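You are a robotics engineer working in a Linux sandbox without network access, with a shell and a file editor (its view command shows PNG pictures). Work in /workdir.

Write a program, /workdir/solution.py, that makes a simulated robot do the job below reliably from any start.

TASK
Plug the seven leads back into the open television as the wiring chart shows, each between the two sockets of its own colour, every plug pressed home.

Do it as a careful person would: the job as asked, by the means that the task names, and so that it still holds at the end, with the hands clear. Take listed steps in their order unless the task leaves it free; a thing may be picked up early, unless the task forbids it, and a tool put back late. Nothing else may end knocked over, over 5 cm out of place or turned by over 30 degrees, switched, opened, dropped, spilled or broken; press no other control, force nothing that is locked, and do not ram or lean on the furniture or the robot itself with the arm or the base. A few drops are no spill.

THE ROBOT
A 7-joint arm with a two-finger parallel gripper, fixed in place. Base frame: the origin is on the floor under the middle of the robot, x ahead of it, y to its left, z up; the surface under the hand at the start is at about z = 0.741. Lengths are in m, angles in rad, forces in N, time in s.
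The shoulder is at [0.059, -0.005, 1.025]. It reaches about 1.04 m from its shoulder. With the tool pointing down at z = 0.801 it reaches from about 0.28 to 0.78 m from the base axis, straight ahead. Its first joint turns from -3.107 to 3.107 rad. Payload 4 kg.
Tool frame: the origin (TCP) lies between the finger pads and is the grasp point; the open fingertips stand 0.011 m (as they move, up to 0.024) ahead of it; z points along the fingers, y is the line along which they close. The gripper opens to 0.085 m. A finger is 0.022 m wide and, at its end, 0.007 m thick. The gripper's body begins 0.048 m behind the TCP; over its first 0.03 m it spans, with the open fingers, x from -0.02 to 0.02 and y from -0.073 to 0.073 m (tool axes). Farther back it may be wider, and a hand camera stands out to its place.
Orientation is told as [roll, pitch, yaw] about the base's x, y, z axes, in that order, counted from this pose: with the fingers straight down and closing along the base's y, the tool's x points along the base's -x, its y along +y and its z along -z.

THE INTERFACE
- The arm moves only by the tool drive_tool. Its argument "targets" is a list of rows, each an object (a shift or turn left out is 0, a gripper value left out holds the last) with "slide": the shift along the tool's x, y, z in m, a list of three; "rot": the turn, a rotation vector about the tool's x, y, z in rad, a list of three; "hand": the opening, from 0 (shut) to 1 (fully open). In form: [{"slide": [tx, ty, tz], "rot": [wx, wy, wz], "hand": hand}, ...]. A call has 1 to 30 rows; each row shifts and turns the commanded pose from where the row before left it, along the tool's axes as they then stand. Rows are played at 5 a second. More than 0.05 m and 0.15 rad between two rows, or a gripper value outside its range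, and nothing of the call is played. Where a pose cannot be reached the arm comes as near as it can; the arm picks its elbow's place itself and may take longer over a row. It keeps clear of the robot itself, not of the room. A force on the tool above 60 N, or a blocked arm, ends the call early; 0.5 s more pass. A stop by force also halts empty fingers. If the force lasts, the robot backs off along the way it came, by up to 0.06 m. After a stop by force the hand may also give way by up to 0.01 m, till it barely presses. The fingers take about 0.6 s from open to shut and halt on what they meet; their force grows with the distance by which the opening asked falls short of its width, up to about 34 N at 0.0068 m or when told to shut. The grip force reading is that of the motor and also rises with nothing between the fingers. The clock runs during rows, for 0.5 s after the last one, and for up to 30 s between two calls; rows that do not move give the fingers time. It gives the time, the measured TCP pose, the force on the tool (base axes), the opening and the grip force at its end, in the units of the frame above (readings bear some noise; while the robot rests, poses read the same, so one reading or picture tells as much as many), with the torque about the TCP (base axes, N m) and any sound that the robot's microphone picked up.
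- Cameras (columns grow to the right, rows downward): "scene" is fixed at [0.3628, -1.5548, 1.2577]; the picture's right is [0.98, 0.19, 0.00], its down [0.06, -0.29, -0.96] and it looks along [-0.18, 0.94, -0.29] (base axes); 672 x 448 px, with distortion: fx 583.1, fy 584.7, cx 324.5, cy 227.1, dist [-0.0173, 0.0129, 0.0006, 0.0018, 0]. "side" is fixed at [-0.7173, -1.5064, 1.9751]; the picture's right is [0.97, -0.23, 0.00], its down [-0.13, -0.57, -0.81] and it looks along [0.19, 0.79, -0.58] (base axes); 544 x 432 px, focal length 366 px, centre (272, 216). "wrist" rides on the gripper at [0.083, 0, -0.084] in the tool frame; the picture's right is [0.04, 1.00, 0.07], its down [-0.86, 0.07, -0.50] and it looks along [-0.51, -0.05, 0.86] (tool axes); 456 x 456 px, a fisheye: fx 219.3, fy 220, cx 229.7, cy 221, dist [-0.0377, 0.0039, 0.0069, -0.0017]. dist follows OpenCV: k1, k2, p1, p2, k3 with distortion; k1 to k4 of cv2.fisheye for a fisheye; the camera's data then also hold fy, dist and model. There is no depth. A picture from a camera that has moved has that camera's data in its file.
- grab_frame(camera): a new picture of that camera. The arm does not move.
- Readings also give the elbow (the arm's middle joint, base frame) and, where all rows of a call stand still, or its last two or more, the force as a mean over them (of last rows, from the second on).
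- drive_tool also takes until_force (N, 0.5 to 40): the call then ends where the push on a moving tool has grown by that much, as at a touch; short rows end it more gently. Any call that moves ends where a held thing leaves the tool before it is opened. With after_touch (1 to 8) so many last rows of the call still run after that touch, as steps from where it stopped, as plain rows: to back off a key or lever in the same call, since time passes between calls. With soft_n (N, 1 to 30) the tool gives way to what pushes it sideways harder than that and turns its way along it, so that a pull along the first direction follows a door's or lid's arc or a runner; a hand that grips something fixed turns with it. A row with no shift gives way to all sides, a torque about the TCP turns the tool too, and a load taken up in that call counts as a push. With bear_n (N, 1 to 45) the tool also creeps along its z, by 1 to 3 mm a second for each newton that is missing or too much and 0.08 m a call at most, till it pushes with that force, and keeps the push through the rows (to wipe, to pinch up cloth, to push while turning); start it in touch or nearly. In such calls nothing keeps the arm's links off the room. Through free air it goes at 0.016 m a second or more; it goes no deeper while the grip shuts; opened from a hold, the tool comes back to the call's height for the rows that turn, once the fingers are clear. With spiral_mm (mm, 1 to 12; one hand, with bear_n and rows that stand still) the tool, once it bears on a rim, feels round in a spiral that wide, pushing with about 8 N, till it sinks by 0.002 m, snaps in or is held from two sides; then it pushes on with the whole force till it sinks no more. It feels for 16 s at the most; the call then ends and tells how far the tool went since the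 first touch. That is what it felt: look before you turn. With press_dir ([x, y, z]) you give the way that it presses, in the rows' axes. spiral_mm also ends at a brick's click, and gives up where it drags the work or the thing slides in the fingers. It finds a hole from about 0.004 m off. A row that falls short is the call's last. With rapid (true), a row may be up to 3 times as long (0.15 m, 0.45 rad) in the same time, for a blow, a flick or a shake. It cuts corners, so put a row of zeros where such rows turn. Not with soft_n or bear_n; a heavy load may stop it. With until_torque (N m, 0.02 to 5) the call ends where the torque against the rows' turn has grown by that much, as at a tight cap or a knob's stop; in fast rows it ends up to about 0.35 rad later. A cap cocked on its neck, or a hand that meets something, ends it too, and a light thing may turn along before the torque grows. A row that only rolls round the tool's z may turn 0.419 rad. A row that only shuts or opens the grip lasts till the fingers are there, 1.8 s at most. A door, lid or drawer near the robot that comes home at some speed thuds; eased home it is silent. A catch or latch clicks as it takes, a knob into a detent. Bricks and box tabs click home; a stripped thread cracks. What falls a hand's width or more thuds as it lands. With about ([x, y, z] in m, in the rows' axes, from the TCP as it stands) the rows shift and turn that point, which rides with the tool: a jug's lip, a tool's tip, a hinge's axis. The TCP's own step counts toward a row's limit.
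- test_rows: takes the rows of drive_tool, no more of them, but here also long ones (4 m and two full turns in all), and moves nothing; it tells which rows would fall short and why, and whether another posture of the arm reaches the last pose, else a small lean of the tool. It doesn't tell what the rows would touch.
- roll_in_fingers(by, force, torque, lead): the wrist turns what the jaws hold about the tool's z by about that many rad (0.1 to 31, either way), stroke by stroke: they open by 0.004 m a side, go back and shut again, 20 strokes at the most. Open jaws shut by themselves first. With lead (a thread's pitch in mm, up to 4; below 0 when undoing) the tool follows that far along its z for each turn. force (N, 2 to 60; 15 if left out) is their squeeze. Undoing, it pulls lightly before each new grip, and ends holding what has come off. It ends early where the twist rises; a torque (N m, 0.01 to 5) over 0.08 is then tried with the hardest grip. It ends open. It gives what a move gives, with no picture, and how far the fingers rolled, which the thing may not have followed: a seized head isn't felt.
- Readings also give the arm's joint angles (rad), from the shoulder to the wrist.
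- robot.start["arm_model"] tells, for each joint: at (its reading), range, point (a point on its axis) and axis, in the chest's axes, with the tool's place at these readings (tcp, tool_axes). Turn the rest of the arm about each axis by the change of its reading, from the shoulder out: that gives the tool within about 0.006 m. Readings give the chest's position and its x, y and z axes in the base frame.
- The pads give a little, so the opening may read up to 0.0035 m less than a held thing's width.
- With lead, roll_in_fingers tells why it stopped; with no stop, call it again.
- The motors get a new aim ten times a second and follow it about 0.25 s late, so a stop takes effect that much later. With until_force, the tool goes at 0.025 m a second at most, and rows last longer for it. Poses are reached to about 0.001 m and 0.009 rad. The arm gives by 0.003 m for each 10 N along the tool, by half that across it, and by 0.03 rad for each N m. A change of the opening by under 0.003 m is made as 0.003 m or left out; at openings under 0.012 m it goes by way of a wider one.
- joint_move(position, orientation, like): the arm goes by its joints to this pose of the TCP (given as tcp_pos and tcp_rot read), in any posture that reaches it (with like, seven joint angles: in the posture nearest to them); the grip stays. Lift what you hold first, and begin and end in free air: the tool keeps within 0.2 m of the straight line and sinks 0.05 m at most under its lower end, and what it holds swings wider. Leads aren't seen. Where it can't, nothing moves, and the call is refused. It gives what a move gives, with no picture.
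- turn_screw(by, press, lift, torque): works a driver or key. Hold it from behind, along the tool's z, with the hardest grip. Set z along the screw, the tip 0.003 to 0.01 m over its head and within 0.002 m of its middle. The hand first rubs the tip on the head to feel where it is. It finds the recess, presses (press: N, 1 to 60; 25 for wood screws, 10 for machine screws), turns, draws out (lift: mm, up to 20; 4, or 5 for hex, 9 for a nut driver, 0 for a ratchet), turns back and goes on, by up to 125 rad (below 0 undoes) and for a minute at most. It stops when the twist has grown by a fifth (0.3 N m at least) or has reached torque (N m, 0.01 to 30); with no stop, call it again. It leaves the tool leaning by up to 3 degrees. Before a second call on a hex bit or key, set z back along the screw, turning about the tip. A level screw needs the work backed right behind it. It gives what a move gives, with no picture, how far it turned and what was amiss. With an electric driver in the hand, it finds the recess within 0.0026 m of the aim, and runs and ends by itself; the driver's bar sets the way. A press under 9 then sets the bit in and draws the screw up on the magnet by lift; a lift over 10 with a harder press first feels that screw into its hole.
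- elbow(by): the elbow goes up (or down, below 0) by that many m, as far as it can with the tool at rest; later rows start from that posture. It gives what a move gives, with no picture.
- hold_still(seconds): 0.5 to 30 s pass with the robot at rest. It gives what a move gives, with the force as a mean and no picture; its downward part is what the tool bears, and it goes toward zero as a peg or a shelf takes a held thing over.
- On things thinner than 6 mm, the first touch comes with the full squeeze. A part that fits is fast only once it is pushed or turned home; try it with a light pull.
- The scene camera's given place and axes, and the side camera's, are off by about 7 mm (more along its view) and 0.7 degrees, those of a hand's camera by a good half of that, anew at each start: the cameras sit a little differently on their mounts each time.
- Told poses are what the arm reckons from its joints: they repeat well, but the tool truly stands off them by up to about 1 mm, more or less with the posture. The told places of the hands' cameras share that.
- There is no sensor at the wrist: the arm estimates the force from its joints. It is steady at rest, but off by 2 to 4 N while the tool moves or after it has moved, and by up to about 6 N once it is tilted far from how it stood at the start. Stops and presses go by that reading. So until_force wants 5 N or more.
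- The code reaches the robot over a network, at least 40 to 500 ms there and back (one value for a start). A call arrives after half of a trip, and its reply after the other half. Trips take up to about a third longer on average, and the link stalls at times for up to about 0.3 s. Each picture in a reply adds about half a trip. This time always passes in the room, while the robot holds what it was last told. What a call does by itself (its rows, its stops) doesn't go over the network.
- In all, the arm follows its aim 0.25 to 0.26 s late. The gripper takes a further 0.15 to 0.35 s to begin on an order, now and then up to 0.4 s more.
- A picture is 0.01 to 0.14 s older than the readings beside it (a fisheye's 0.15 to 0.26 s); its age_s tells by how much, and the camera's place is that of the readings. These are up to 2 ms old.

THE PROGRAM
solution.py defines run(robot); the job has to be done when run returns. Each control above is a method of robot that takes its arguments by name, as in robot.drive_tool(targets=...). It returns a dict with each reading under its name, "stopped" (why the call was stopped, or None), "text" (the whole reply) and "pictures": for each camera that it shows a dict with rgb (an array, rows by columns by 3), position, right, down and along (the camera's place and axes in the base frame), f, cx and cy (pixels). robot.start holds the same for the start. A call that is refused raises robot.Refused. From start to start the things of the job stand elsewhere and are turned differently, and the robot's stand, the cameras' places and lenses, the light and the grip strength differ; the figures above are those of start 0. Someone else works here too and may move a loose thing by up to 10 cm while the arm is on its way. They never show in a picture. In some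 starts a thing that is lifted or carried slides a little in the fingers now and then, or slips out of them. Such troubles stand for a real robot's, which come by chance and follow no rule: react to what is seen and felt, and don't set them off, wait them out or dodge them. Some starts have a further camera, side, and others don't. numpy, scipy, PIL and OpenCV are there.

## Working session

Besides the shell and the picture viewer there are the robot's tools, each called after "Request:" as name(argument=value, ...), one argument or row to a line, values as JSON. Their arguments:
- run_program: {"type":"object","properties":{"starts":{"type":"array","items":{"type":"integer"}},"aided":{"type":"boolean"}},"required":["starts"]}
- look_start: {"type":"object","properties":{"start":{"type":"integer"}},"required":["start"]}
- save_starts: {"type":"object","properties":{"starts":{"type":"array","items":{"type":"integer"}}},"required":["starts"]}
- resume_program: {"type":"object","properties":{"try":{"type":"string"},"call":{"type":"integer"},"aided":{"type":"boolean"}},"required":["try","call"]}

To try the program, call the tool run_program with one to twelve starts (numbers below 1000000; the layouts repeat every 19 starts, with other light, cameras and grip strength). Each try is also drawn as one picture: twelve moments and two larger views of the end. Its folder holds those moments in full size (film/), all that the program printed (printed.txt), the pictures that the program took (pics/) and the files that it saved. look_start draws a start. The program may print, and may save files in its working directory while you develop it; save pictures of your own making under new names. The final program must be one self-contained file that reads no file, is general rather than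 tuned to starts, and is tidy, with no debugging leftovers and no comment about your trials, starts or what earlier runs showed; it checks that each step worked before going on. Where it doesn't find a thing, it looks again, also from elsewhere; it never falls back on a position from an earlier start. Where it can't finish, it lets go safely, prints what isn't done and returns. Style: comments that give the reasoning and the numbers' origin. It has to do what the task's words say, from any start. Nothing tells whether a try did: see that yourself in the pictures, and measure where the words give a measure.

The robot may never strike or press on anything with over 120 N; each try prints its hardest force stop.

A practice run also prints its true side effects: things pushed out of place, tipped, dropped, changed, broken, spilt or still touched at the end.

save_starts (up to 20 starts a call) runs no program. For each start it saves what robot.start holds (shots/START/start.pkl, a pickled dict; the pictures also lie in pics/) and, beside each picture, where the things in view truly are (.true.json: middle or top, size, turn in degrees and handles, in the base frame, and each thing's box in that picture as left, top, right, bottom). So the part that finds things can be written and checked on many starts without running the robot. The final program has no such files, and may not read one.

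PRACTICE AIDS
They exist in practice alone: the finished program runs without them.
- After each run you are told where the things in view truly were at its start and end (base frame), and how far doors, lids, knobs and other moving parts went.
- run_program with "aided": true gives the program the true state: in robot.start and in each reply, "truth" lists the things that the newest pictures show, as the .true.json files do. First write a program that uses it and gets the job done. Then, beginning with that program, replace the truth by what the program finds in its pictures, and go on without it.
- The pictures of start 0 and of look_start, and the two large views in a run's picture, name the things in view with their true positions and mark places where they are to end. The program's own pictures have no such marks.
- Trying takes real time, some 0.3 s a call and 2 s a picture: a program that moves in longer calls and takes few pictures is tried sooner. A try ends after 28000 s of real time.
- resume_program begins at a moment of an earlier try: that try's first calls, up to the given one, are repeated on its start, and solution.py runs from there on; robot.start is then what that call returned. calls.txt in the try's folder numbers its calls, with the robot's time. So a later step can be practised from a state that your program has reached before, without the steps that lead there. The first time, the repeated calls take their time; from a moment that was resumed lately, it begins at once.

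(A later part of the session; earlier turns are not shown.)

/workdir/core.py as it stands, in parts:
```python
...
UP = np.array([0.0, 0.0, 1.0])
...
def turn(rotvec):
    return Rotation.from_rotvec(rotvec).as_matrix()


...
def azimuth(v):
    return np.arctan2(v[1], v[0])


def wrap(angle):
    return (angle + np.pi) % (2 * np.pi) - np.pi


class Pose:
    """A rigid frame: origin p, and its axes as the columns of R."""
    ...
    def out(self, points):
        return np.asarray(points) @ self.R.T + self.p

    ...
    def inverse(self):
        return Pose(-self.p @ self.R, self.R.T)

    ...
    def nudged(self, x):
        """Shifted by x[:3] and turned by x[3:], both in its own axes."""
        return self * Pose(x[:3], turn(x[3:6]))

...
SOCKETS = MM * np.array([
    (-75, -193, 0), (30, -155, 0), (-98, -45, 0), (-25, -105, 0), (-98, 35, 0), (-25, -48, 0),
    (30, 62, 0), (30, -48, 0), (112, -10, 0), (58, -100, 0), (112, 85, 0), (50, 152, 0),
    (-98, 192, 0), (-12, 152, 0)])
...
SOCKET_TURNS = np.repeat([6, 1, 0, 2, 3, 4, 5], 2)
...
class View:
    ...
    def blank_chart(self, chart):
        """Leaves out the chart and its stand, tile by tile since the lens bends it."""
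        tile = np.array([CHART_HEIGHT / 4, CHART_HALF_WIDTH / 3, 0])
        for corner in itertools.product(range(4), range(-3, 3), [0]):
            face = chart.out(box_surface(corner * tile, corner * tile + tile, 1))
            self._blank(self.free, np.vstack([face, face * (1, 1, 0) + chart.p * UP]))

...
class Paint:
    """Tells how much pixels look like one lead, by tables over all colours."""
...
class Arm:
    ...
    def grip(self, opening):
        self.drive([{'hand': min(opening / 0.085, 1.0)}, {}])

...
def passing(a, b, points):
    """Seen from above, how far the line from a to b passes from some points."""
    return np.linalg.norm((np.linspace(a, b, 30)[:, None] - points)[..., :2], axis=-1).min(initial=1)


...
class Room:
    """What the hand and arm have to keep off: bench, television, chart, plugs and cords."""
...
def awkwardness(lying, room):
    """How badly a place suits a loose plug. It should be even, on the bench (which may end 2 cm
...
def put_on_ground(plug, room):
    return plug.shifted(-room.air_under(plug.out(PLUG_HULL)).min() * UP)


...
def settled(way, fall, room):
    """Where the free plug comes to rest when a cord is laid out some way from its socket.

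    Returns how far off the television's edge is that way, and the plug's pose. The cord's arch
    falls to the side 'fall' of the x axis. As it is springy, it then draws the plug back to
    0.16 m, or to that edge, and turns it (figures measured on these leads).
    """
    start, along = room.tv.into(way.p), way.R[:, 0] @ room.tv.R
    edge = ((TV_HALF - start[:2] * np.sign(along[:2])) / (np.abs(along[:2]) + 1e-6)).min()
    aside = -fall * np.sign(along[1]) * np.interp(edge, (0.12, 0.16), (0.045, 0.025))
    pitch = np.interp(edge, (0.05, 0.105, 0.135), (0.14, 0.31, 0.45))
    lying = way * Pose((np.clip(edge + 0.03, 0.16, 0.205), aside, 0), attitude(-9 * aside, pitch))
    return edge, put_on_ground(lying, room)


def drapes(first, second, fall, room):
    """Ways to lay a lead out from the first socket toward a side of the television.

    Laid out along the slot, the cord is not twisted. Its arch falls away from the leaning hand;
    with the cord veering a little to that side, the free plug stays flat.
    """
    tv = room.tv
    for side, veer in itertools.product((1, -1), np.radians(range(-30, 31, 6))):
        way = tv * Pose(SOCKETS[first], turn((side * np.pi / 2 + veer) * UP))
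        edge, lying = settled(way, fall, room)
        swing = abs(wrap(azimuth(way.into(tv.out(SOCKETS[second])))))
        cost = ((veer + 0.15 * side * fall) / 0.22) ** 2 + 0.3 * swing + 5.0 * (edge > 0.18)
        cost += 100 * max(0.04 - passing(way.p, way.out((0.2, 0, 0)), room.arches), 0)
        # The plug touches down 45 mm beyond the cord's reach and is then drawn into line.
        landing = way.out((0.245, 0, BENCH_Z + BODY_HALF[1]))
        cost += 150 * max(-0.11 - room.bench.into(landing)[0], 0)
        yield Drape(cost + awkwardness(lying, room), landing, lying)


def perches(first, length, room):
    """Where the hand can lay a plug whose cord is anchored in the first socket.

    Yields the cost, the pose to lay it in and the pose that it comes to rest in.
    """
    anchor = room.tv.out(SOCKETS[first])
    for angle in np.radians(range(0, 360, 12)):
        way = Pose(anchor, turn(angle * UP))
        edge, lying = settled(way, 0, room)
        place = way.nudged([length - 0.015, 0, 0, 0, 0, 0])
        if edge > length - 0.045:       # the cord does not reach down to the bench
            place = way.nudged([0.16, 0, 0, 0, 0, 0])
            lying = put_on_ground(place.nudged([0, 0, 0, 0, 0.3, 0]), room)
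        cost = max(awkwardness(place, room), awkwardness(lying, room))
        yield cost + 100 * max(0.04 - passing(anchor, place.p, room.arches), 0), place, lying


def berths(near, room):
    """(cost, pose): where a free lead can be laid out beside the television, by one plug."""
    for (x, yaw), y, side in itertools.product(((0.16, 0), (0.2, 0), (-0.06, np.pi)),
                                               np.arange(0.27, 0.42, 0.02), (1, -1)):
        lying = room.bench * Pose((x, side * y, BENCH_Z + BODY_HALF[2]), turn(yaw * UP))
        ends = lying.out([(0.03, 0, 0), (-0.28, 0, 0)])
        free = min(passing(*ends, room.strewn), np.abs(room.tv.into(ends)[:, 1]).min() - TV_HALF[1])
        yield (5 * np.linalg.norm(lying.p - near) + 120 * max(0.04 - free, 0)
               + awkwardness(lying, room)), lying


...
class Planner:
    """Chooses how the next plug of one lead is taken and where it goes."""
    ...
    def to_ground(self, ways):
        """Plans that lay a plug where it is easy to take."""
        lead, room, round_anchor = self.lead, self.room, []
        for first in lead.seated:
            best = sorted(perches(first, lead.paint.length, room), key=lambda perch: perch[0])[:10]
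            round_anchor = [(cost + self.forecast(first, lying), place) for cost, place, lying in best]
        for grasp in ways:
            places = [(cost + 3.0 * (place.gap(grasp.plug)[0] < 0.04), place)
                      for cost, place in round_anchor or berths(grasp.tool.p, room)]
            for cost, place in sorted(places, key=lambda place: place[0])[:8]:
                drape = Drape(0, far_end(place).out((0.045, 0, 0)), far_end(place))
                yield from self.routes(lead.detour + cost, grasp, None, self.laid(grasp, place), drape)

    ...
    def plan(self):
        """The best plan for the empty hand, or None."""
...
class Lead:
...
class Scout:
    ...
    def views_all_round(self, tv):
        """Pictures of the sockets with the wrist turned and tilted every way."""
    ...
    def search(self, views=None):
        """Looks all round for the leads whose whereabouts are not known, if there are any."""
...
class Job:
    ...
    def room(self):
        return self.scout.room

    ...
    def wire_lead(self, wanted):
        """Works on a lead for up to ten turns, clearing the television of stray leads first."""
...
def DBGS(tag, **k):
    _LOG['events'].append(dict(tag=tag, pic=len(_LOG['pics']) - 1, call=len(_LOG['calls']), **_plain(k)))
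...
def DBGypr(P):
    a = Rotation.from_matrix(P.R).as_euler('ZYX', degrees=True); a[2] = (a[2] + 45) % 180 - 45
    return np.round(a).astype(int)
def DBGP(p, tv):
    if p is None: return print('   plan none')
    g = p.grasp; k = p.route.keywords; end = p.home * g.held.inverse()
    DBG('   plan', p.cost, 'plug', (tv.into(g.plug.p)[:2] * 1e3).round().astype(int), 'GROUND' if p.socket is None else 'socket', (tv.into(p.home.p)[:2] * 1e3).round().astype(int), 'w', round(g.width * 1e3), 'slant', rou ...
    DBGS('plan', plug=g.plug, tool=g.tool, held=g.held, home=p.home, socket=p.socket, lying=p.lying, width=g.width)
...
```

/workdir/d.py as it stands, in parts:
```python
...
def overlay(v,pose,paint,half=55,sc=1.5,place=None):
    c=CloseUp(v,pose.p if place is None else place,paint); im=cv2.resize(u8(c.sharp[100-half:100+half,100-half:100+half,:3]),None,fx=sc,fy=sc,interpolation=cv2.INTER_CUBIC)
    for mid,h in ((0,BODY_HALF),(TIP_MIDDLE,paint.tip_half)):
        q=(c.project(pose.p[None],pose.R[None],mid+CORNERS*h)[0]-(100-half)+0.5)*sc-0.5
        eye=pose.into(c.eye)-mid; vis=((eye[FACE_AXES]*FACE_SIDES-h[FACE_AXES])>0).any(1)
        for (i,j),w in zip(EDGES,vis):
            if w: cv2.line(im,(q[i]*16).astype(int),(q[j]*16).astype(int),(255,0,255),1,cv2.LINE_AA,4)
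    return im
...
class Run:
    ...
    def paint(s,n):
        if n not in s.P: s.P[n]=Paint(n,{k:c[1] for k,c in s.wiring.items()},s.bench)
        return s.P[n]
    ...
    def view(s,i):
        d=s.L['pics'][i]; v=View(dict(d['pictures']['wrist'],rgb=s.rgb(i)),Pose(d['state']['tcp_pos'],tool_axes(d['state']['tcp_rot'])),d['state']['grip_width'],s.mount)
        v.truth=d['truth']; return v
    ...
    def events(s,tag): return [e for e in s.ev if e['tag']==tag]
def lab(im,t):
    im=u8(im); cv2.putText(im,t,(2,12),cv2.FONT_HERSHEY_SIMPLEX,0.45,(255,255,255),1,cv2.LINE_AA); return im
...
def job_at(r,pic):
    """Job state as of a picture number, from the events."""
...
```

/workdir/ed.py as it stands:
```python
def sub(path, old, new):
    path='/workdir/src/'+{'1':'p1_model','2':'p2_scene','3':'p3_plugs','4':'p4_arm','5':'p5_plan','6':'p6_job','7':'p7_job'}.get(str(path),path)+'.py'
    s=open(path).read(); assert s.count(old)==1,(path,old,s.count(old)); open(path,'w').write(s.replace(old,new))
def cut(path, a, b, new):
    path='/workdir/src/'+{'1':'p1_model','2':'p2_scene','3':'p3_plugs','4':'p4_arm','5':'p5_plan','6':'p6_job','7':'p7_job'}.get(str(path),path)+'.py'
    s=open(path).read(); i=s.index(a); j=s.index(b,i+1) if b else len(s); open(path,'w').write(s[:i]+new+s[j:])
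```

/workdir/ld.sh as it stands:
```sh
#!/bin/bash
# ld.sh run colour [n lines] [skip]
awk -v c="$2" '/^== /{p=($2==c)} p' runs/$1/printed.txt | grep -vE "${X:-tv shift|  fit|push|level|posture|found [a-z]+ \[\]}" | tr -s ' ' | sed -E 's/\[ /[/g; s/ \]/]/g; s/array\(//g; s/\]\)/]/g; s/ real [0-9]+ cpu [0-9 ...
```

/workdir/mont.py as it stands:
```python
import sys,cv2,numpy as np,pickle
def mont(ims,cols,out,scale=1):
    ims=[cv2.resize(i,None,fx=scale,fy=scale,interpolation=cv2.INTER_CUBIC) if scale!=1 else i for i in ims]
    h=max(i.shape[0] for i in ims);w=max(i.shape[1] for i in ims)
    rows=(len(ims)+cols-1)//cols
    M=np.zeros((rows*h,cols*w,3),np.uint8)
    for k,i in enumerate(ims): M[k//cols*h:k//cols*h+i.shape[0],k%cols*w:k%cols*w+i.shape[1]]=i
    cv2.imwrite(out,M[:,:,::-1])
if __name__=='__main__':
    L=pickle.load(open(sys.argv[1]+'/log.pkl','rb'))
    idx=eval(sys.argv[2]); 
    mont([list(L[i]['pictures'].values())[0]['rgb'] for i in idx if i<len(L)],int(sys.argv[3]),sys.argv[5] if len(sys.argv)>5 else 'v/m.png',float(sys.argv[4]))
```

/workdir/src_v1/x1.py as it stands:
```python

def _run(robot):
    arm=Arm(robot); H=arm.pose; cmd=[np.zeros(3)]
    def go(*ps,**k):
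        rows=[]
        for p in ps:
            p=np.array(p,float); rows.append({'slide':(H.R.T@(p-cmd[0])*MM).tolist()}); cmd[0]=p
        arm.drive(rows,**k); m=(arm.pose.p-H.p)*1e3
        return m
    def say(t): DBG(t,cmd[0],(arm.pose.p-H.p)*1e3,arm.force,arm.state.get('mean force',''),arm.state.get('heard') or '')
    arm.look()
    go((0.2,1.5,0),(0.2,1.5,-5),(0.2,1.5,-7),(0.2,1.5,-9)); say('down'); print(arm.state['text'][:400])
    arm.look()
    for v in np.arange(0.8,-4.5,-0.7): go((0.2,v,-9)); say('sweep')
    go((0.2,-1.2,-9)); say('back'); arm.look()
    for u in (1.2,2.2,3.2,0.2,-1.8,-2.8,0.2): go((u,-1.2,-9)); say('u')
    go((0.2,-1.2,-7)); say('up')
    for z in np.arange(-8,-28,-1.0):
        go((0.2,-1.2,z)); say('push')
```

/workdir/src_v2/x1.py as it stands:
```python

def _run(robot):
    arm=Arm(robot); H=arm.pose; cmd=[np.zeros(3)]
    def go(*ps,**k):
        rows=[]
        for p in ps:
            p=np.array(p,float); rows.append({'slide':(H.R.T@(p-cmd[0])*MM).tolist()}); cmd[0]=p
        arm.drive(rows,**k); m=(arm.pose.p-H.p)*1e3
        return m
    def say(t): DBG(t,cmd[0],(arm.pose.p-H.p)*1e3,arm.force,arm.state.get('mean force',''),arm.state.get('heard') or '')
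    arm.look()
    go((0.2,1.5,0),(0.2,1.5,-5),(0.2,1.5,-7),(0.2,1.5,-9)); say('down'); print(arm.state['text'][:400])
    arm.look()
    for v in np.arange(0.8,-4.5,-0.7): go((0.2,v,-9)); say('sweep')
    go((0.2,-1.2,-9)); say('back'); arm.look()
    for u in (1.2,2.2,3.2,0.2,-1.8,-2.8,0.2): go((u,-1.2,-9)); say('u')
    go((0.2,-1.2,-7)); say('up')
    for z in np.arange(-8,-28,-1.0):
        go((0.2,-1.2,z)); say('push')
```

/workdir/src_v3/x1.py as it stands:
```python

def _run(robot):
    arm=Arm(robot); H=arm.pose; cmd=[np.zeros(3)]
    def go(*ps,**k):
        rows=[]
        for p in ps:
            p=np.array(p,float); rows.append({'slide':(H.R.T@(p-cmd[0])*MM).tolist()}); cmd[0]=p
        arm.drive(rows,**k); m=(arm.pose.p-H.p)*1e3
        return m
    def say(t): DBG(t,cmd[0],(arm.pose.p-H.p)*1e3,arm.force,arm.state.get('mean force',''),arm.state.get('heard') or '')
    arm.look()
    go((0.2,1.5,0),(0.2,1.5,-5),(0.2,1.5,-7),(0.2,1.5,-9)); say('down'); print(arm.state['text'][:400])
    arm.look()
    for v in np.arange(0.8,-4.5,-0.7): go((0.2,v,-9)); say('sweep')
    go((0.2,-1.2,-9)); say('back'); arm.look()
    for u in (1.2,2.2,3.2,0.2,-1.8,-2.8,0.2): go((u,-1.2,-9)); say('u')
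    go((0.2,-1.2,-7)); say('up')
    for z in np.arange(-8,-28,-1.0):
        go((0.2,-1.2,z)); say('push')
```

View /workdir/v/m.png

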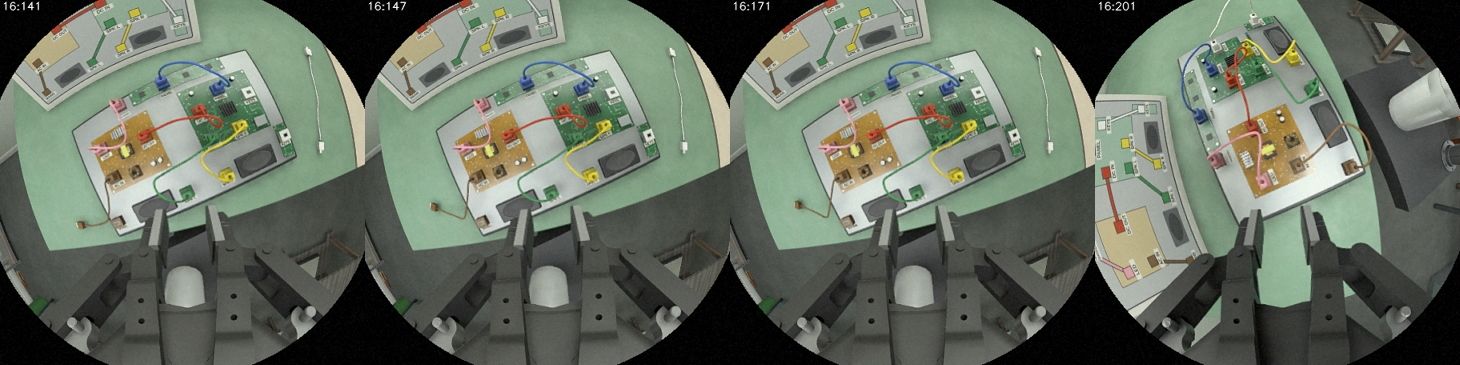

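```bash
cd /workdir; export OMP_NUM_THREADS=1 OPENBLAS_NUM_THREADS=1; cat > t44.py <<'E'
from d import *
for f in sorted(glob.glob('runs/01[2-9]_start*')+glob.glob('runs/0[2-9]*_start*')):
    if len(sys.argv)>1 and not f[5:].startswith(sys.argv[1]): continue
    try: r=Run(f[5:])
    except Exception: continue
    pend=None
    for e in r.ev:
        if e['tag']=='inspect':
            if pend and e['name']==pend[0] and e['found'] and e['seated']:
                a=SOCKETS[e['seated'][0]]
                def pol(P):
                    Q=r.tv.inverse()*P; d=Q.p-a; return f"r{np.hypot(*d[:2])*1e3:.0f} az{np.degrees(azimuth(d)):.0f} dy{np.degrees(wrap(azimuth(Q.R[:,0])-azimuth(d))):.0f} ro{DBGypr(Q)[2]}"
                print(f[5:],e['name'],pol(pend[1]['plug']),'|',pol(pend[1]['home']),'|',pol(e['found'][0]),round(pend[1]['width']*1e3))
            pend=None; last=e
        if e['tag']=='plan' and e['socket'] is None and last['seated']: pend=(last['name'],e)
E
python3 t44.py 017;  X='fit|push|level|feel|near|found|posture|tv shift' bash ld.sh 017_start13 green 70;  X='fit|push|level|feel|near|found|posture|tv shift' bash ld.sh 017_start26 blue 70
```

```text
017_start12 yellow r173 az-104 dy37 ro25 | r201 az-80 dy0 ro25 | r162 az-81 dy32 ro14 18
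017_start12 brown r171 az112 dy-36 ro-3 | r202 az112 dy0 ro-3 | r167 az117 dy-34 ro-1 12
017_start13 green r186 az-83 dy-24 ro-25 | r111 az43 dy0 ro0 | r139 az35 dy50 ro51 4
017_start13 green r175 az49 dy-132 ro-12 | r120 az91 dy0 ro0 | r175 az49 dy64 ro13 4
017_start13 green r175 az49 dy64 ro13 | r111 az91 dy0 ro0 | r174 az100 dy34 ro8 4
017_start14 red r185 az86 dy29 ro-1 | r218 az84 dy-0 ro-1 | r190 az84 dy17 ro-1 12
017_start15 red r195 az99 dy-23 ro105 | r187 az81 dy-0 ro0 | r203 az82 dy-4 ro2 4
017_start16 brown r171 az111 dy-37 ro-2 | r202 az89 dy-0 ro-2 | r163 az94 dy-36 ro-1 12
017_start16 brown r163 az94 dy-36 ro-1 | r202 az89 dy-0 ro-1 | r161 az93 dy-34 ro0 12
017_start16 brown r161 az93 dy-34 ro0 | r202 az77 dy-0 ro0 | r157 az83 dy-37 ro-4 12
017_start16 brown r157 az83 dy-37 ro-4 | r202 az89 dy-0 ro-4 | r167 az91 dy-29 ro0 12
017_start16 brown r167 az91 dy-29 ro0 | r202 az89 dy-0 ro-1 | r166 az92 dy-27 ro0 12
017_start17 red r184 az69 dy47 ro54 | r187 az86 dy0 ro0 | r207 az85 dy11 ro0 4
017_start18 white r174 az-107 dy40 ro41 | r221 az-93 dy-0 ro41 | r173 az-105 dy44 ro87 12
017_start21 green r123 az138 dy-71 ro82 | r129 az44 dy0 ro0 | r151 az46 dy-38 ro1 4
017_start22 pink r170 az65 dy31 ro2 | r198 az92 dy-0 ro2 | r156 az89 dy29 ro5 18
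017_start23 pink r156 az89 dy44 ro47 | r198 az91 dy-0 ro47 | r157 az92 dy19 ro43 12
017_start25 yellow r172 az-111 dy55 ro9 | r201 az-1 dy0 ro9 | r204 az3 dy27 ro128 18
017_start26 green r191 az-98 dy22 ro21 | r219 az-7 dy0 ro21 | r181 az-4 dy16 ro3 12
017_start26 yellow r174 az-113 dy35 ro1 | r160 az53 dy0 ro1 | r104 az42 dy43 ro-1 12
017_start26 blue r146 az-67 dy-43 ro9 | r213 az-91 dy0 ro9 | r159 az-94 dy-32 ro1 12
017_start26 blue r159 az-94 dy-32 ro1 | r213 az-79 dy0 ro1 | r175 az-79 dy-22 ro-4 12
== green 0 t 75 pic 12 call 40
 seen green 3 [[237 313 -34] [236 313 -34]] [8 0 0] T [0.6 0. -0.7] tilt 90
 plan 4.65 plug [236 313] socket [-25 -48] w 18 slant 27 g 2.33 tail 0 lean [-0.5 0.] lying [0 -248] yaw 3.0 orbit None
 width 0.0178 wanted 0.018 [2.1 -0.2 0.9]
 held [0.23 -0. 0.02] [0. -0.64 0.] 0.0178 T [1. 0.2 -0.5] tilt 90
 held [0.38 -0. -0.] [-0. -3.8 -0.] 0.0178 T [0.5 -0.1 0.4] tilt 4
== green 1 t 230 pic 20 call 93
 seen green 3 [[-0. -248. -30] [-1.3 -232 -28]] [-106 25 -25] T [0.1 -0.4 0.3] tilt 62
 plan 138 plug [-1 -232] GROUND [56 28] w 4 slant -70 g 1.58 tail 0.054 lean [0.1 -0.2] lying None yaw 2.56 orbit 2.12
 width 0.0021 wanted 0.004 [1.3 1.3 1.8]
== green 1 t 361 pic 34 call 150
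 seen green 3 [[93 63 -5.5] [88 32 4.5]] [85 -5 51] T [-1.8 -8.1 -3.5] tilt 42
 plan 3.95 plug [88 32] socket [-98 35] w 12 slant 36 g 2.37 tail 0 lean [-0. -0.6] lying None yaw 3.06 orbit 1.78
 width 0.0 wanted 0.012 [1. 0.6 -0.3]
green lead: the fingers closed on nothing
== green 1 t 439 pic 41 call 183
 seen green 3 [[88 32 4.5] [91 58 -5.2]] [90 11 88] T [0.5 -0.8 -0.9] tilt 77
 plan 2.99 plug [91 59] socket [-98 35] w 12 slant 21 g 1.53 tail 0 lean [0. 0.4] lying None yaw -0.0013 orbit 1.63
 width 0.0 wanted 0.012 [0.3 0.4 2.3]
green lead: the fingers closed on nothing
== green 1 t 516 pic 49 call 217
 seen green 3 [[91 58 -5.2] [88 84 -2.8]] [-83 -1 -12] T [-8.5 -1.3 -3.3] tilt 81
 plan 112 plug [89 85] GROUND [-28 72] w 4 slant -56 g 2.07 tail 0.044 lean [-0.3 -0.3] lying None yaw 0.17 orbit 0.62
 width 0.0 wanted 0.004 [1.7 -0.8 1.]
green lead: the fingers closed on nothing
== green 1 t 566 pic 54 call 239
 seen green 3 [[88 84 -2.8] [89 84 -6.]] [113 22 13] T [1. 1.4 1.9] tilt 81
 plan 9.41 plug [89 84] GROUND [-27 63] w 4 slant 56 g 2.06 tail 0.054 lean [-0.4 -0.3] lying None yaw 0.25 orbit 0.97
 width 0.0021 wanted 0.004 [1.5 1.4 0.6]
== green 1 t 628 pic 59 call 264
 seen green 3 [[-28 114 6.5] [-55 123 -4.9]] [134 31 8] T [1.2 0.3 0.9] tilt 59
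 plan 4.22 plug [-55 123] socket [-98 35] w 18 slant 36 g 1.85 tail 0 lean [0.6 -0.] lying None yaw -2.24 orbit 0.58
 width 0.0178 wanted 0.018 [2.1 0.4 0.8]
 held [-0.08 0. -0.08] [0. 0.48 0.] 0.0178 T [0.7 -0.4 0.4] tilt 59
 held [0.39 -0. -0.01] [0. 0.39 -0.] 0.0178 T [0.1 0.2 -0.4] tilt 3
== blue 0 t 919 pic 81 call 494
 seen blue 3 [[145 -354 -34] [144 -354 -34]] [24 0 0] T [1.4 -0.2 -0.5] tilt 90
 plan 2.96 plug [145 -355] socket [112 -10] w 18 slant 27 g 1.95 tail 0 lean [-0.5 0.] lying [189 -157] yaw 2.73 orbit None
 width 0.0179 wanted 0.018 [-2.3 1.8 3.1]
 held [0.02 0. -0.04] [0. 0.4 -0.] 0.0179 T [1.4 -0.1 -0.3] tilt 90
 held [-0.05 -0. -0.05] [0. -1.01 0.] 0.0179 T [1.4 -0.4 0.5] tilt 9
== blue 1 t 1035 pic 89 call 555
 seen blue 3 [[189 -157 -31] [179 -176 -33]] [-102 8 -1] T [-25 31 -3.] tilt 84
 plan 2.58 plug [179 -176] socket [58 -100] w 18 slant 27 g 1.35 tail 0 lean [0.5 -0.] lying None yaw 1.77 orbit -0.98
 width 0.0 wanted 0.018 [-3.9 -1.5 1.8]
blue lead: the fingers closed on nothing
== blue 1 t 1091 pic 96 call 586
 seen blue 3 [[179 -176 -33] [259 -138 -32]] [-67 12 1] T [-1.2 0.7 -0.6] tilt 77
 plan 3.09 plug [260 -139] socket [58 -100] w 18 slant 18 g 0.81 tail 0 lean [0.3 0.] lying None yaw 1.18 orbit -1.44
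 width 0.0183 wanted 0.018 [-2.7 0.1 2.]
 held [0.85 -0. 0.17] [-0. -0.38 -0.] 0.0183 T [1.1 1.4 -1.] tilt 86
 plan 4.3 plug [264 -151] socket [58 -100] w 18 slant 25 g 0.81 tail 0 lean [0.4 0.] lying None yaw 0.89 orbit -1.39
 held [-0.07 0. -0.02] [0. -0.53 0.] 0.0183 T [1.1 1.6 -0.8] tilt 6
 plan 7.42 plug [264 -151] GROUND [76 -166] w 18 slant 25 g 0.81 tail 0 lean [0.2 0.8] lying None yaw -1.8 orbit 0.21
blue lead: its plug slipped in the fingers
slots {0: 4 1: 6 8: 3 9: 5 10: 6 11: 5 12: 2 13: 6}
== blue 0 t 1266 pic 113 call 700
 seen blue 3 [[89 -113 -4.7] [90 -113 -4.1]] [-65 8 68] T [-0.5 -0.4 0.2] tilt 83
 plan 8.96 plug [91 -113] socket [58 -100] w 12 slant 30 g 3.24 tail 0 lean [-0. -0.5] lying [30 -264] yaw -0.56 orbit None
 width 0.0121 wanted 0.012 [-2. -1.2 4.]
 held [-0.45 -0.09 -0.] [0. -0. 0.1] 0.0121 T [0.5 0.9 0.] tilt 84
 held [-0.82 -0.08 0.] [-0. -0. -3.15] 0.0121 T [1.6 1.3 -0.8] tilt 3
== blue 1 t 1427 pic 130 call 786
 seen blue 3 [[30. -263 -28] [115 -233 -26]] [-111 22 13] T [-0.1 0.1 0.4] tilt 67
 seen blue 3 [[115 -233 -26] [115 -233 -26]] [-110 21 9] T [-0.1 -0.1 0.1] tilt 67
 plan 113 plug [115 -234] GROUND [54 -313] w 12 slant -88 g 0.82 tail 0 lean [0.1 -0.3] lying None yaw 0.33 orbit -0.4
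 width 0.0183 wanted 0.012 [0.4 -0.4 3.7]
== blue 1 t 1500 pic 139 call 824
 seen blue 3 [[54 -312 -28.] [48 -258 -33]] [-126 13 1] T [-0.6 0.3 0.4] tilt 75
 plan 17 plug [48 -259] GROUND [99 -309] w 12 slant 77 g 0.0 tail 0 lean [-0. -0.] lying None yaw 0.81 orbit 0.25
 width 0.0179 wanted 0.012 [-0.1 -0.4 2.1]
== blue 1 t 1562 pic 145 call 853
 seen blue 3 [[98 -309. -30] [92 -272. -32.]] [-100 18 -4] T [-0.5 0.2 -0.2] tilt 71
 plan 3.12 plug [93 -272] socket [112 -10] w 18 slant 33 g 1.42 tail 0 lean [0.5 -0.] lying None yaw 1.71 orbit 2.36
 width 0.0179 wanted 0.018 [-2.2 -3. 3.7]
 held [0.25 0. -0.01] [0. 0.51 -0.] 0.0179 T [0.3 0.1 -0.1] tilt 71
 held [-0.38 -0. -0.07] [0. 2.8 -0.] 0.0179 T [0.5 0. 1.6] tilt 2
```

```bash
cd /workdir; cat src/x1.py; sed -n 770,778p runs/017_start16/calls.txt; cat t42.py | head -30; grep -n "x1" *.py | head
```

```text
def _run(robot):
    arm=Arm(robot); H=arm.pose; tv=Pose([0.46014518571716734, -0.20609202970429483, 0.7913757354126921],[[0.9928856925642173, 0.11905528110570347, 0.001959985233579962], [-0.11903458525319333, 0.992853486137764, -0.008527753378735398], [-0.002961252247643861, 0.008233778290080969, 0.9999617172073114]])
    entry=tv.out((0.075,0.218,BENCH_Z)); way=unit(UP+tv.R@(0.02,0.1,0))
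    def say(t): DBG(t,(tv.into(arm.pose.p)*1e3).round(),arm.force@tv.R,arm.opening,arm.state.get('heard') or '',(arm.state['stopped'] or '')[:40])
    arm.follow([H.shifted(0.02*UP),Pose(entry+tv.R@(0,0.02,0)+0.085*UP,H.R)],0.4,25); say('up')
    for s in np.arange(0.11,0.36,0.02):
        arm.follow([Pose(entry+s*way+0.02*UP,H.R)],0.1); say(round(s,2))
        if np.linalg.norm(arm.force)>38 or not arm.holds: break
    arm.look()
770 1504.5 s drive_tool
771 1505.4 s drive_tool
772 1507.0 s drive_tool
773 1507.9 s drive_tool
774 1508.0 s grab_frame
775 1509.8 s drive_tool
776 1517.9 s joint_move
777 1519.3 s drive_tool
778 1520.2 s drive_tool
from d import *
import io
def one(a):
    s,name,k=a; o=io.StringIO()
    with contextlib.redirect_stdout(o):
        r=Run(f'012_start{s}'); E=[e for e in r.events('inspect') if e['name']==name and e['seated']]; e=E[min(k,len(E)-1)]
        job,L=job_at(r,e['pic']); sc=job.scout; l=L[name]; l.paint=r.paint(name); l.loose=[e['guess']]
        for x in sc.leads:
            if x is not l and x.loose: x.paint=r.paint(x.name)
        vs=[r.view(i) for i in range(e['pic']-e['n'],e['pic']+1)]
        for v in vs: v.blank_chart(r.chart)
        sc.overview=vs[0]; sc.close_views=lambda *a:vs[1:]
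        print('==',a,e['pic']); sc.inspect(l,l.loose[0])
        for h in {l.hidden,True}:
            l.hidden=h; t=time.time(); DBGP(Planner(job.arm,sc.room,sc.leads,l).plan(),sc.room.tv); print('   hidden',h,round(time.time()-t))
    return '\n'.join(x[:200] for x in o.getvalue().splitlines() if 'fit' not in x and 'seen' not in x)
from multiprocessing import Pool
for o in Pool(2).map(one,eval(sys.argv[1])): print(o)
core.py:188:    boxes = [((x0 * MM, y0 * MM, BENCH_Z), (x1 * MM, y1 * MM, top * MM))
core.py:189:             for x0, x1, y0, y1, top, _ in TV_PARTS]
core.py:287:    for x0, x1, y0, y1, _, colour in parts:
core.py:288:        rgb[((grid[..., :2] >= (x0, y0)) & (grid[..., :2] <= (x1, y1))).all(-1)] = colour
solution.py:188:    boxes = [((x0 * MM, y0 * MM, BENCH_Z), (x1 * MM, y1 * MM, top * MM))
solution.py:189:             for x0, x1, y0, y1, top, _ in TV_PARTS]
solution.py:287:    for x0, x1, y0, y1, _, colour in parts:
solution.py:288:        rgb[((grid[..., :2] >= (x0, y0)) & (grid[..., :2] <= (x1, y1))).all(-1)] = colour
```

```bash
cd /workdir; export OMP_NUM_THREADS=1 OPENBLAS_NUM_THREADS=1; cat > t45.py <<'E'
from d import *
r=Run('017_start18'); ims=[]
for e in r.events('held'):
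    if e['name']=='white' and 158<e['pic']<168:
        v=r.view(e['pic']); ims.append(lab(overlay(v,v.tool*e['seen'],r.paint('white'),70,2),str(e['pic'])))
r=Run('017_start25')
for e in r.events('held'):
    if e['name']=='yellow' and 53<e['pic']<60:
        v=r.view(e['pic']); ims.append(lab(overlay(v,v.tool*e['seen'],r.paint('yellow'),70,2),str(e['pic'])))
mont(ims,4,'v/m.png',1)
E
python3 t45.py;  X='fit|push|level|near|found|posture|tv shift' bash ld.sh 017_start25 yellow 40 8
```

```text
== yellow 1 t 460 pic 47 call 241
 seen yellow 3 [[-86 -259 -31] [-88 -266 -32]] [-77 20 0] 
 plan 5.52 plug [-88 -266] socket [-98 -45] w 18 slant -45 g 2.28 tail 0 lean [0.7 -0.] lying None yaw 1.34 orbit -1.84
 width 0.0183 wanted 0.018 [-0.3 -1.1 -0.8]
 held [0.58 0. 1.6] [-0. 1.37 -0.] 0.0183 
 plan 6.27 plug [-88 -265] socket [-98 -45] w 18 slant -36 g 2.28 tail 0 lean [0.6 0.] lying None yaw 1.27 orbit -1.88
 held [-0.21 -0. -0.99] [-0. -0.22 0.] 0.018 
 feel [0. -0.01 0.66] 2.67
 held [0.18 0. 0.7] [0. -0.41 0.] 0.018 
 feel [0. 0.2 0.19] 0.0826
 feel [0. 0.06 -2.02] 0.65
 feel [-0. -0.15 1.49] -0.26
 feel [0. -1.96 -0.39] 0.008
 feel [-0. -0.22 3.14] -0.18
 feel [0. 2.12 -1.42] 0.56
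 feel [-0. 2.6 1.44] -0.3
 feel [0. 0.01 -4.77] 1.17
 held [0.2 0. 0.81] [-0. -0.13 -0.] 0.018 
 feel [0. -0.27 -0.87] 0.38
 feel [-0. 0.44 0.62] -0.39
 feel [-0. -0.07 2.15] -0.0675
 feel [0. 0.15 -3.3] 0.94
 plan 131 plug [-88 -265] GROUND [176 -107] w 18 slant -36 g 2.28 tail 0 lean [-0.4 -0.1] lying None yaw -0.12 orbit -2.32
yellow lead: its plug did not snap in
== yellow 1 t 693 pic 59 call 411
 seen yellow 3 [[176 -106 -27] [178 -94 -28]] [30 9 128] 
 plan 6.27 plug [179 -94] socket [-98 -45] w 12 slant 33 g 3.0 tail 0 lean [-0. 0.5] lying None yaw 1.24 orbit 2.47
 width 0.0119 wanted 0.012 [0.2 2.6 0.8]
 held [0.38 0.03 -0.] [-0. -0. -0.95] 0.0119 
 held [-0.52 -0.04 0.] [0. 0. -0.89] 0.0119 
 feel [0. -0.26 -0.14] 1.92
```

View /workdir/v/m.png

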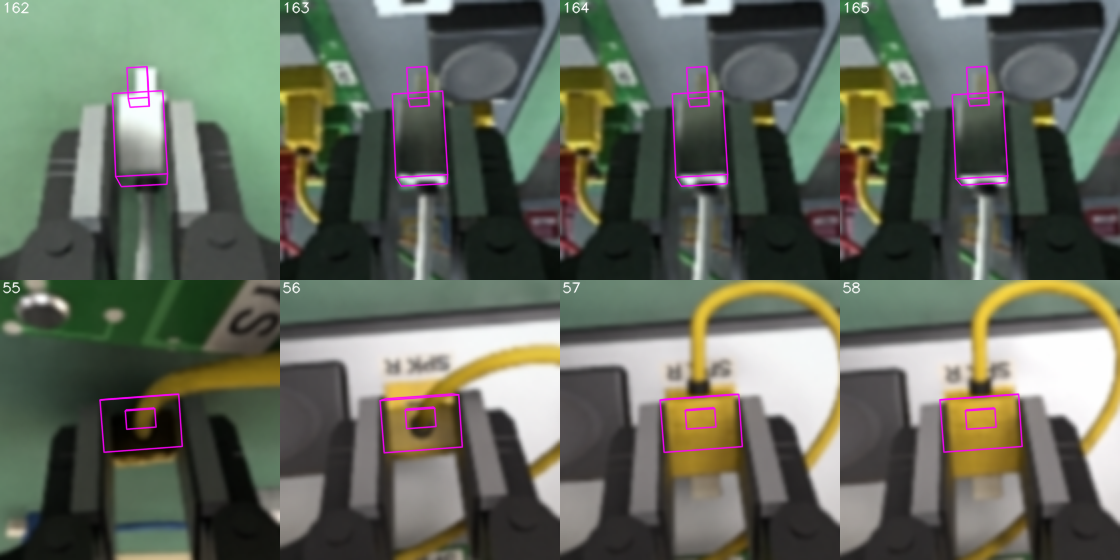

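```bash
cd /workdir; export OMP_NUM_THREADS=1 OPENBLAS_NUM_THREADS=1; cat > e4.py <<'E'
from ed import *
sub(5,'''    falls to the side 'fall' of the x axis. As it is springy, it then draws the plug back to
    0.16 m, or to that edge, and turns it (figures measured on these leads).''','''    falls to the left (fall 1) or the right. As it is springy, it then draws the plug back to
    0.16 m, or to that edge, and turns it (figures measured on these leads).''')
sub(5,"aside = -fall * np.sign(along[1]) * np.interp(","aside = fall * np.interp(")
sub(5,"edge, lying = settled(way, fall, room)\n        swing","edge, lying = settled(way, -fall * side, room)\n        swing")
sub(5,'''Its arch falls away from the leaning hand;
    with the cord veering a little to that side, the free plug stays flat.''','''Its arch falls away from the leaning hand, to
    the side 'fall' of the x axis; with the cord veering a little that way, the free plug stays flat.''')
cut(5,'def perches(','def berths(','''def perches(first, length, room):
    """Where the hand can lay a plug whose cord is anchored in the first socket.

    Yields the cost, the pose to lay it in and the pose that it comes to rest in. The falling arch
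    turns the plug by 0.5 rad to one side or the other, so it is laid down turned like that.
    """
    anchor = room.tv.out(SOCKETS[first])
    for angle in np.radians(range(0, 360, 12)):
        way = Pose(anchor, turn(angle * UP))
        edge, lying = settled(way, 0, room)
        place = way.nudged([length - 0.015, 0, 0, 0, 0, 0])
        if edge > length - 0.045:       # the cord does not reach down to the bench
            place = way.nudged([0.16, 0, 0, 0, 0, 0])
            lying = put_on_ground(place.nudged([0, 0, 0, 0, 0.3, 0]), room)
        cost = max(awkwardness(place, room), awkwardness(lying, room))
        cost += 100 * max(0.04 - passing(anchor, place.p, room.arches), 0)
        for spin in turn(np.outer((0.5, -0.5), UP)):
            yield cost, Pose(place.p, spin @ place.R), Pose(lying.p, spin @ lying.R)


''')
sub(5,"key=lambda perch: perch[0])[:10]","key=lambda perch: perch[0])[:20]")
E
python3 e4.py
cat > mkx.py <<'E'
from d import *
# mkx.py RUN_startN pic [names...]: resume wrapper
r=Run(sys.argv[1]); job,L=job_at(r,int(sys.argv[2])); P=lambda q:f'Pose({q.p.tolist()},{q.R.tolist()})'
open('src/x1.py','w').write(f'''
def _run(robot):
    job=Job(robot); sc=job.scout; job.arm.mount=np.array({r.mount.tolist()}); tv={P(job.room.tv)}; chart={P(r.chart)}
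    wiring={ {n:([int(k) for k in p],np.array(c).tolist()) for n,(p,c) in r.wiring.items()} }; bench=np.array({np.array(r.bench).tolist()})
    seated={ {n:[int(k) for k in l.seated] for n,l in L.items()} }
    job.arm.grip(0.034); near=sc.views_all_round(tv); sc.room=Room(tv,chart)
    tints={{n:np.array(c) for n,(p,c) in wiring.items()}}
    sc.leads=[Lead(n,p,Paint(n,tints,bench)) for n,(p,c) in wiring.items()]
    sc.leads.sort(key=lambda lead: SOCKET_TURNS[lead.sockets].sum())
    for l in sc.leads: l.seated=seated[l.name]
    sc.lookouts,sc.overview=[(v,tv) for v in near],near[0]
    DBGS('scene',tv=tv,chart=chart,mount=job.arm.mount,wiring={{n:(p,np.array(c)) for n,(p,c) in wiring.items()}},bench=bench)
    for v in near: v.blank_chart(chart)
    sc.search(near)
    for l in sc.leads:
        if l.name in {sys.argv[3:]}: job.wire_lead(l)
''')
E
python3 build.py; python3 mkx.py 017_start16 140 brown; python3 build.py dev x1.py; cat > t46.py <<'E'
from d import *
r=Run('017_start16')
for pic in (144,150):
    job,L=job_at(r,pic)
    for l in job.scout.leads: l.paint=r.paint(l.name)
    t=time.time(); p=Planner(job.arm,job.room,job.scout.leads,L['brown']).plan(); DBGP(p,r.tv); print(DBGypr(r.tv.inverse()*p.home),time.time()-t)
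E
python3 t46.py
```

```text
   plan 11.04 plug [-74 311] GROUND [ -7 354] w 12 slant -77 g 0.0 tail 0 lean [-0. -0.] lying None yaw 0.75 orbit -0.4
[117  13  -2] 4.644495010375977
   plan 11.42 plug [-24 315] GROUND [-49 351] w 12 slant 72 g 0.0 tail 0 lean [-0. -0.] lying None yaw 1.23 orbit 0.11
[129  18  -1] 4.428136348724365
```

Request:
resume_program(
  try="017_start16",
  call=773,
  aided=true,
)

```text
start 16: the program ran to its end; ended at 2219 s after 350 calls; force stops 0; side effects: none; picture: runs/018_start16/film.png
truly, at the start (base frame, m): brown lead middle [0.432, 0.095, 0.749]; brown plug middle [0.31, 0.126, 0.752], turned -104.0 degrees; brown plug middle [0.554, 0.067, 0.752], turned -104.0 degrees; pink lead middle [0.41, 0.167, 0.749]; pink plug middle [0.286, 0.172, 0.752], turned -92.0 degrees; pink plug middle [0.534, 0.162, 0.752], turned -94.0 degrees; red lead middle [0.512, 0.162, 0.751]; red plug middle [0.393, 0.217, 0.752], turned -124.0 degrees; red plug middle [0.641, 0.133, 0.752], turned -98.0 degrees; blue lead middle [0.371, -0.55, 0.75]; blue plug middle [0.25, -0.5, 0.754], turned -112.0 degrees; blue plug middle [0.493, -0.599, 0.752], turned -113.0 degrees; green lead middle [0.494, 0.24, 0.749]; green plug middle [0.36, 0.244, 0.752], turned -91.0 degrees; green plug middle [0.628, 0.239, 0.752], turned -91.0 degrees; yellow lead middle [0.316, -0.433, 0.749]
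truly, at the end (base frame, m): brown lead middle [0.249, -0.097, 0.815]; brown plug middle [0.324, -0.113, 0.792], turned 92.0 degrees; brown plug middle [0.175, -0.063, 0.744], turned 33.0 degrees; pink lead middle [0.394, -0.157, 0.834]; pink plug middle [0.45, -0.176, 0.792], turned 92.0 degrees; pink plug middle [0.386, -0.111, 0.792], turned -89.0 degrees; red lead middle [0.355, -0.277, 0.841]; red plug middle [0.372, -0.311, 0.792], turned 92.0 degrees; red plug middle [0.368, -0.202, 0.792], turned -87.0 degrees; blue lead middle [0.414, -0.323, 0.855]; blue plug middle [0.452, -0.272, 0.793], turned -87.0 degrees; blue plug middle [0.401, -0.363, 0.792], turned -88.0 degrees; green lead middle [0.284, -0.243, 0.832]; green plug middle [0.241, -0.233, 0.792], turned 89.0 degrees; green plug middle [0.317, -0.313, 0.792], turned -90.0 degrees; yellow lead middle [0.284, -0.315, 0.839]
                                                                                                                                                                                                                                                                                                                                                                                                                                                                                                                                                                                                                                                                                                                                                                                                                                                                                                                                                                                                                                                                                                                                                                                                                                                                                                                                                                                                                                                                                                                                                   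                                                                                                                                                                                                                                                                                                                                                                                                                                                                                                                                                                                                                                                                                                                                                                                                                                                                                                                                                                                                                                               .
```

```bash
cd /workdir; X='fit|push|level|feel|near|found|posture' bash ld.sh 018_start16 brown 90
```

```text
== brown 1 t 1581 pic 7 call 31
 tv shift [0.18 -0.05 0.] 0.0005
 seen brown 2 [[-73. 310 -32] [-72 310 -31]] [74 12 -5] T [0.8 -0.1 -0.4] tilt 77
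 plan 115 plug [-73 311] GROUND [35 349] w 12 slant 78 g 0.0 tail 0 lean [-0. -0.] lying None yaw 0.55 orbit -0.6
 width 0.0184 wanted 0.012 [0. 1. -1.]
== brown 1 t 1677 pic 12 call 63
 refused [0.0 0.1 0.0 1.6 0.0 1.3 0.0]
 tv shift [0.11 -0.07 0.] -0.0002
 seen brown 2 [[34 348 -29] [26 316 -31]] [57 21 1] T [1.3 -0.3 0.5] tilt 68
 plan 188 plug [27 316] GROUND [35 349] w 12 slant 69 g 0.0 tail 0 lean [-0. -0.] lying None yaw 0.85 orbit -0.0031
 width 0.0179 wanted 0.012 [-0.7 -0.4 -1.7]
== brown 1 t 1754 pic 17 call 94
 refused [0.0 0.1 0.0 1.6 0.0 1.3 0.0]
 tv shift [0.24 -0.23 0.] 0.0001
 seen brown 3 [[34 348 -29] [30. 314 -30]] [62 26 0] T [0.9 0.2 -0.1] tilt 63
 plan 199 plug [30 315] GROUND [35 349] w 18 slant 18 g 0.47 tail 0 lean [0.2 -0.7] lying None yaw 0.75 orbit -0.001
 refused [0.0 0.1 0.0 1.6 0.0 1.3 0.0]
 width 0.0179 wanted 0.018 [-0.2 1.3 0.8]
== brown 1 t 1823 pic 23 call 126
 tv shift [-135 -1024 0.] 0.11
 tv shift [0.31 0.27 0.] -0.0018
 seen brown 1 [[98 443 -28]] None None
 refused [0.33 0.93 1.49 1.75 2.46 -1.53 1.52]
 refused [0.33 1.12 1.71 1.75 2.32 -1.7 1.69]
 refused [0.33 0.93 1.49 1.75 2.46 -1.53 1.52]
 refused [-1.12 1.13 -1.83 2.08 0.79 1.66 2.32]
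 refused [-1.17 0.96 -1.68 2.08 0.73 1.51 2.5]
 refused [-1.18 0.9 -1.62 2.08 0.7 1.45 2.56]
 refused [0.59 0.37 1.08 2.13 2.88 -1.13 0.86]
 refused [-1.18 0.72 -1.44 2.08 0.58 1.31 2.77]
 refused [-1.12 1.13 -1.83 2.08 0.79 1.66 2.32]
 seen brown 0 [[-115. 219 -90]] None None
 plan 226 plug [-115 220] GROUND [52 256] w 4 slant -71 g 3.09 tail 0.11 lean [0. -0.] lying None yaw -0.82 orbit -1.75
 refused [0.27 0.81 1.17 1.6 2.55 -1.49 1.07]
 refused [-1.04 1.09 -1.49 1.54 0.88 1.72 2.73]
 refused [-1.04 1.09 -1.49 1.54 0.88 1.72 2.73]
 refused [0.34 0.99 1.46 1.6 2.37 -1.65 1.26]
 refused [0.08 0.65 0.76 1.59 2.79 -1.36 0.82]
 refused [0.27 0.81 1.17 1.6 2.55 -1.49 1.07]
brown lead: the arm did not get over its plug
== brown 1 t 1883 pic 26 call 157
 tv shift [0.37 0.5 0.] -0.0018
 refused [-1.19 0.84 -1.57 2.08 -2.48 -1.41 -0.52]
 refused [-1.07 1.26 -1.94 2.09 -2.32 -1.79 -0.96]
 refused [-0.97 0.39 -0.93 2.09 -2.85 -1.13 0.07]
 refused [-1.18 0.72 -1.44 2.08 0.58 1.31 2.77]
 refused [-1.18 0.9 -1.62 2.08 0.7 1.45 2.56]
 refused [-1.17 0.96 -1.68 2.08 0.73 1.51 2.5]
 refused [-1.19 0.84 -1.57 2.08 -2.48 -1.41 -0.52]
 seen brown 0 [[-115. 219 -90]] None None
 plan 207 plug [-109 249] GROUND [75 223] w 4 slant -73 g 3.84 tail 0.13 lean [-0. -0.] lying None yaw -1.16 orbit -2.08
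 width 0.0 wanted 0.004 [-0.2 0. -0.8]
brown lead: the fingers closed on nothing
== brown 1 t 1953 pic 28 call 181
 tv shift [0.61 -0.09 0.] -0.0021
 refused [-0.93 1.21 -1.9 2.09 0.81 1.73 2.21]
 refused [-0.97 1.13 -1.83 2.09 0.79 1.65 2.3]
 refused [-0.91 1.28 -1.96 2.09 0.83 1.8 2.14]
 refused [-0.92 1.24 -1.93 2.09 -2.32 -1.77 -0.97]
 refused [-0.02 0.24 0.08 2.11 -0.01 1.08 -2.69]
 refused [0.12 0.24 0.25 2.12 -0.05 1.08 -2.64]
 refused [0.0 0.1 0.0 1.6 0.0 1.3 0.0]
 refused [-0.93 1.21 -1.9 2.09 0.81 1.73 2.21]
 seen brown 0 [[-109 249 -74]] None None
 refused [-1.11 1.1 -1.88 2.2 0.73 1.6 2.25]
 refused [-1.06 1.2 -1.96 2.2 0.75 1.69 2.14]
 refused [-1.18 0.91 -1.74 2.2 0.67 1.44 2.46]
 refused [-1.01 1.29 -2.04 2.2 0.76 1.78 2.03]
 refused [-1.01 1.3 -2.05 2.2 0.76 1.79 2.02]
 refused [-1.19 0.84 -1.68 2.2 0.64 1.39 2.54]
 refused [0.0 0.1 0.0 1.6 0.0 1.3 0.0]
 refused [-1.11 1.1 -1.88 2.2 0.73 1.6 2.25]
 seen brown 0 [[-153 240 -68.]] None None
 plan 16 plug [-154 240] GROUND [58 239] w 4 slant -77 g 3.95 tail 0.13 lean [-0. -0.] lying None yaw -1.02 orbit -1.88
 width 0.0 wanted 0.004 [-1.5 1.9 -2.]
brown lead: the fingers closed on nothing
== brown 1 t 2010 pic 30 call 222
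 tv shift [0.28 0.11 0.] -0.0022
 refused [0.26 0.54 1. 1.89 -0.31 1.22 -2.01]
 refused [-1.11 1.1 -1.88 2.2 0.73 1.6 2.25]
 refused [-1.18 0.91 -1.74 2.2 0.67 1.44 2.46]
 refused [-1.06 1.2 -1.96 2.2 0.75 1.69 2.14]
 refused [-1.01 1.29 -2.04 2.2 0.76 1.78 2.03]
 refused [-1.19 0.84 -1.68 2.2 0.64 1.39 2.54]
 refused [-1.01 1.3 -2.05 2.2 0.76 1.79 2.02]
 refused [0.0 0.1 0.0 1.6 0.0 1.3 0.0]
 refused [-1.11 1.1 -1.88 2.2 0.73 1.6 2.25]
 refused [0.95 0.93 1.6 1.9 -0.75 1.61 -1.99]
 seen brown 0 [[-153 240 -68.]] None None
 refused [-0.7 0.31 0.37 2.03 -0.13 1.12 -2.68]
```

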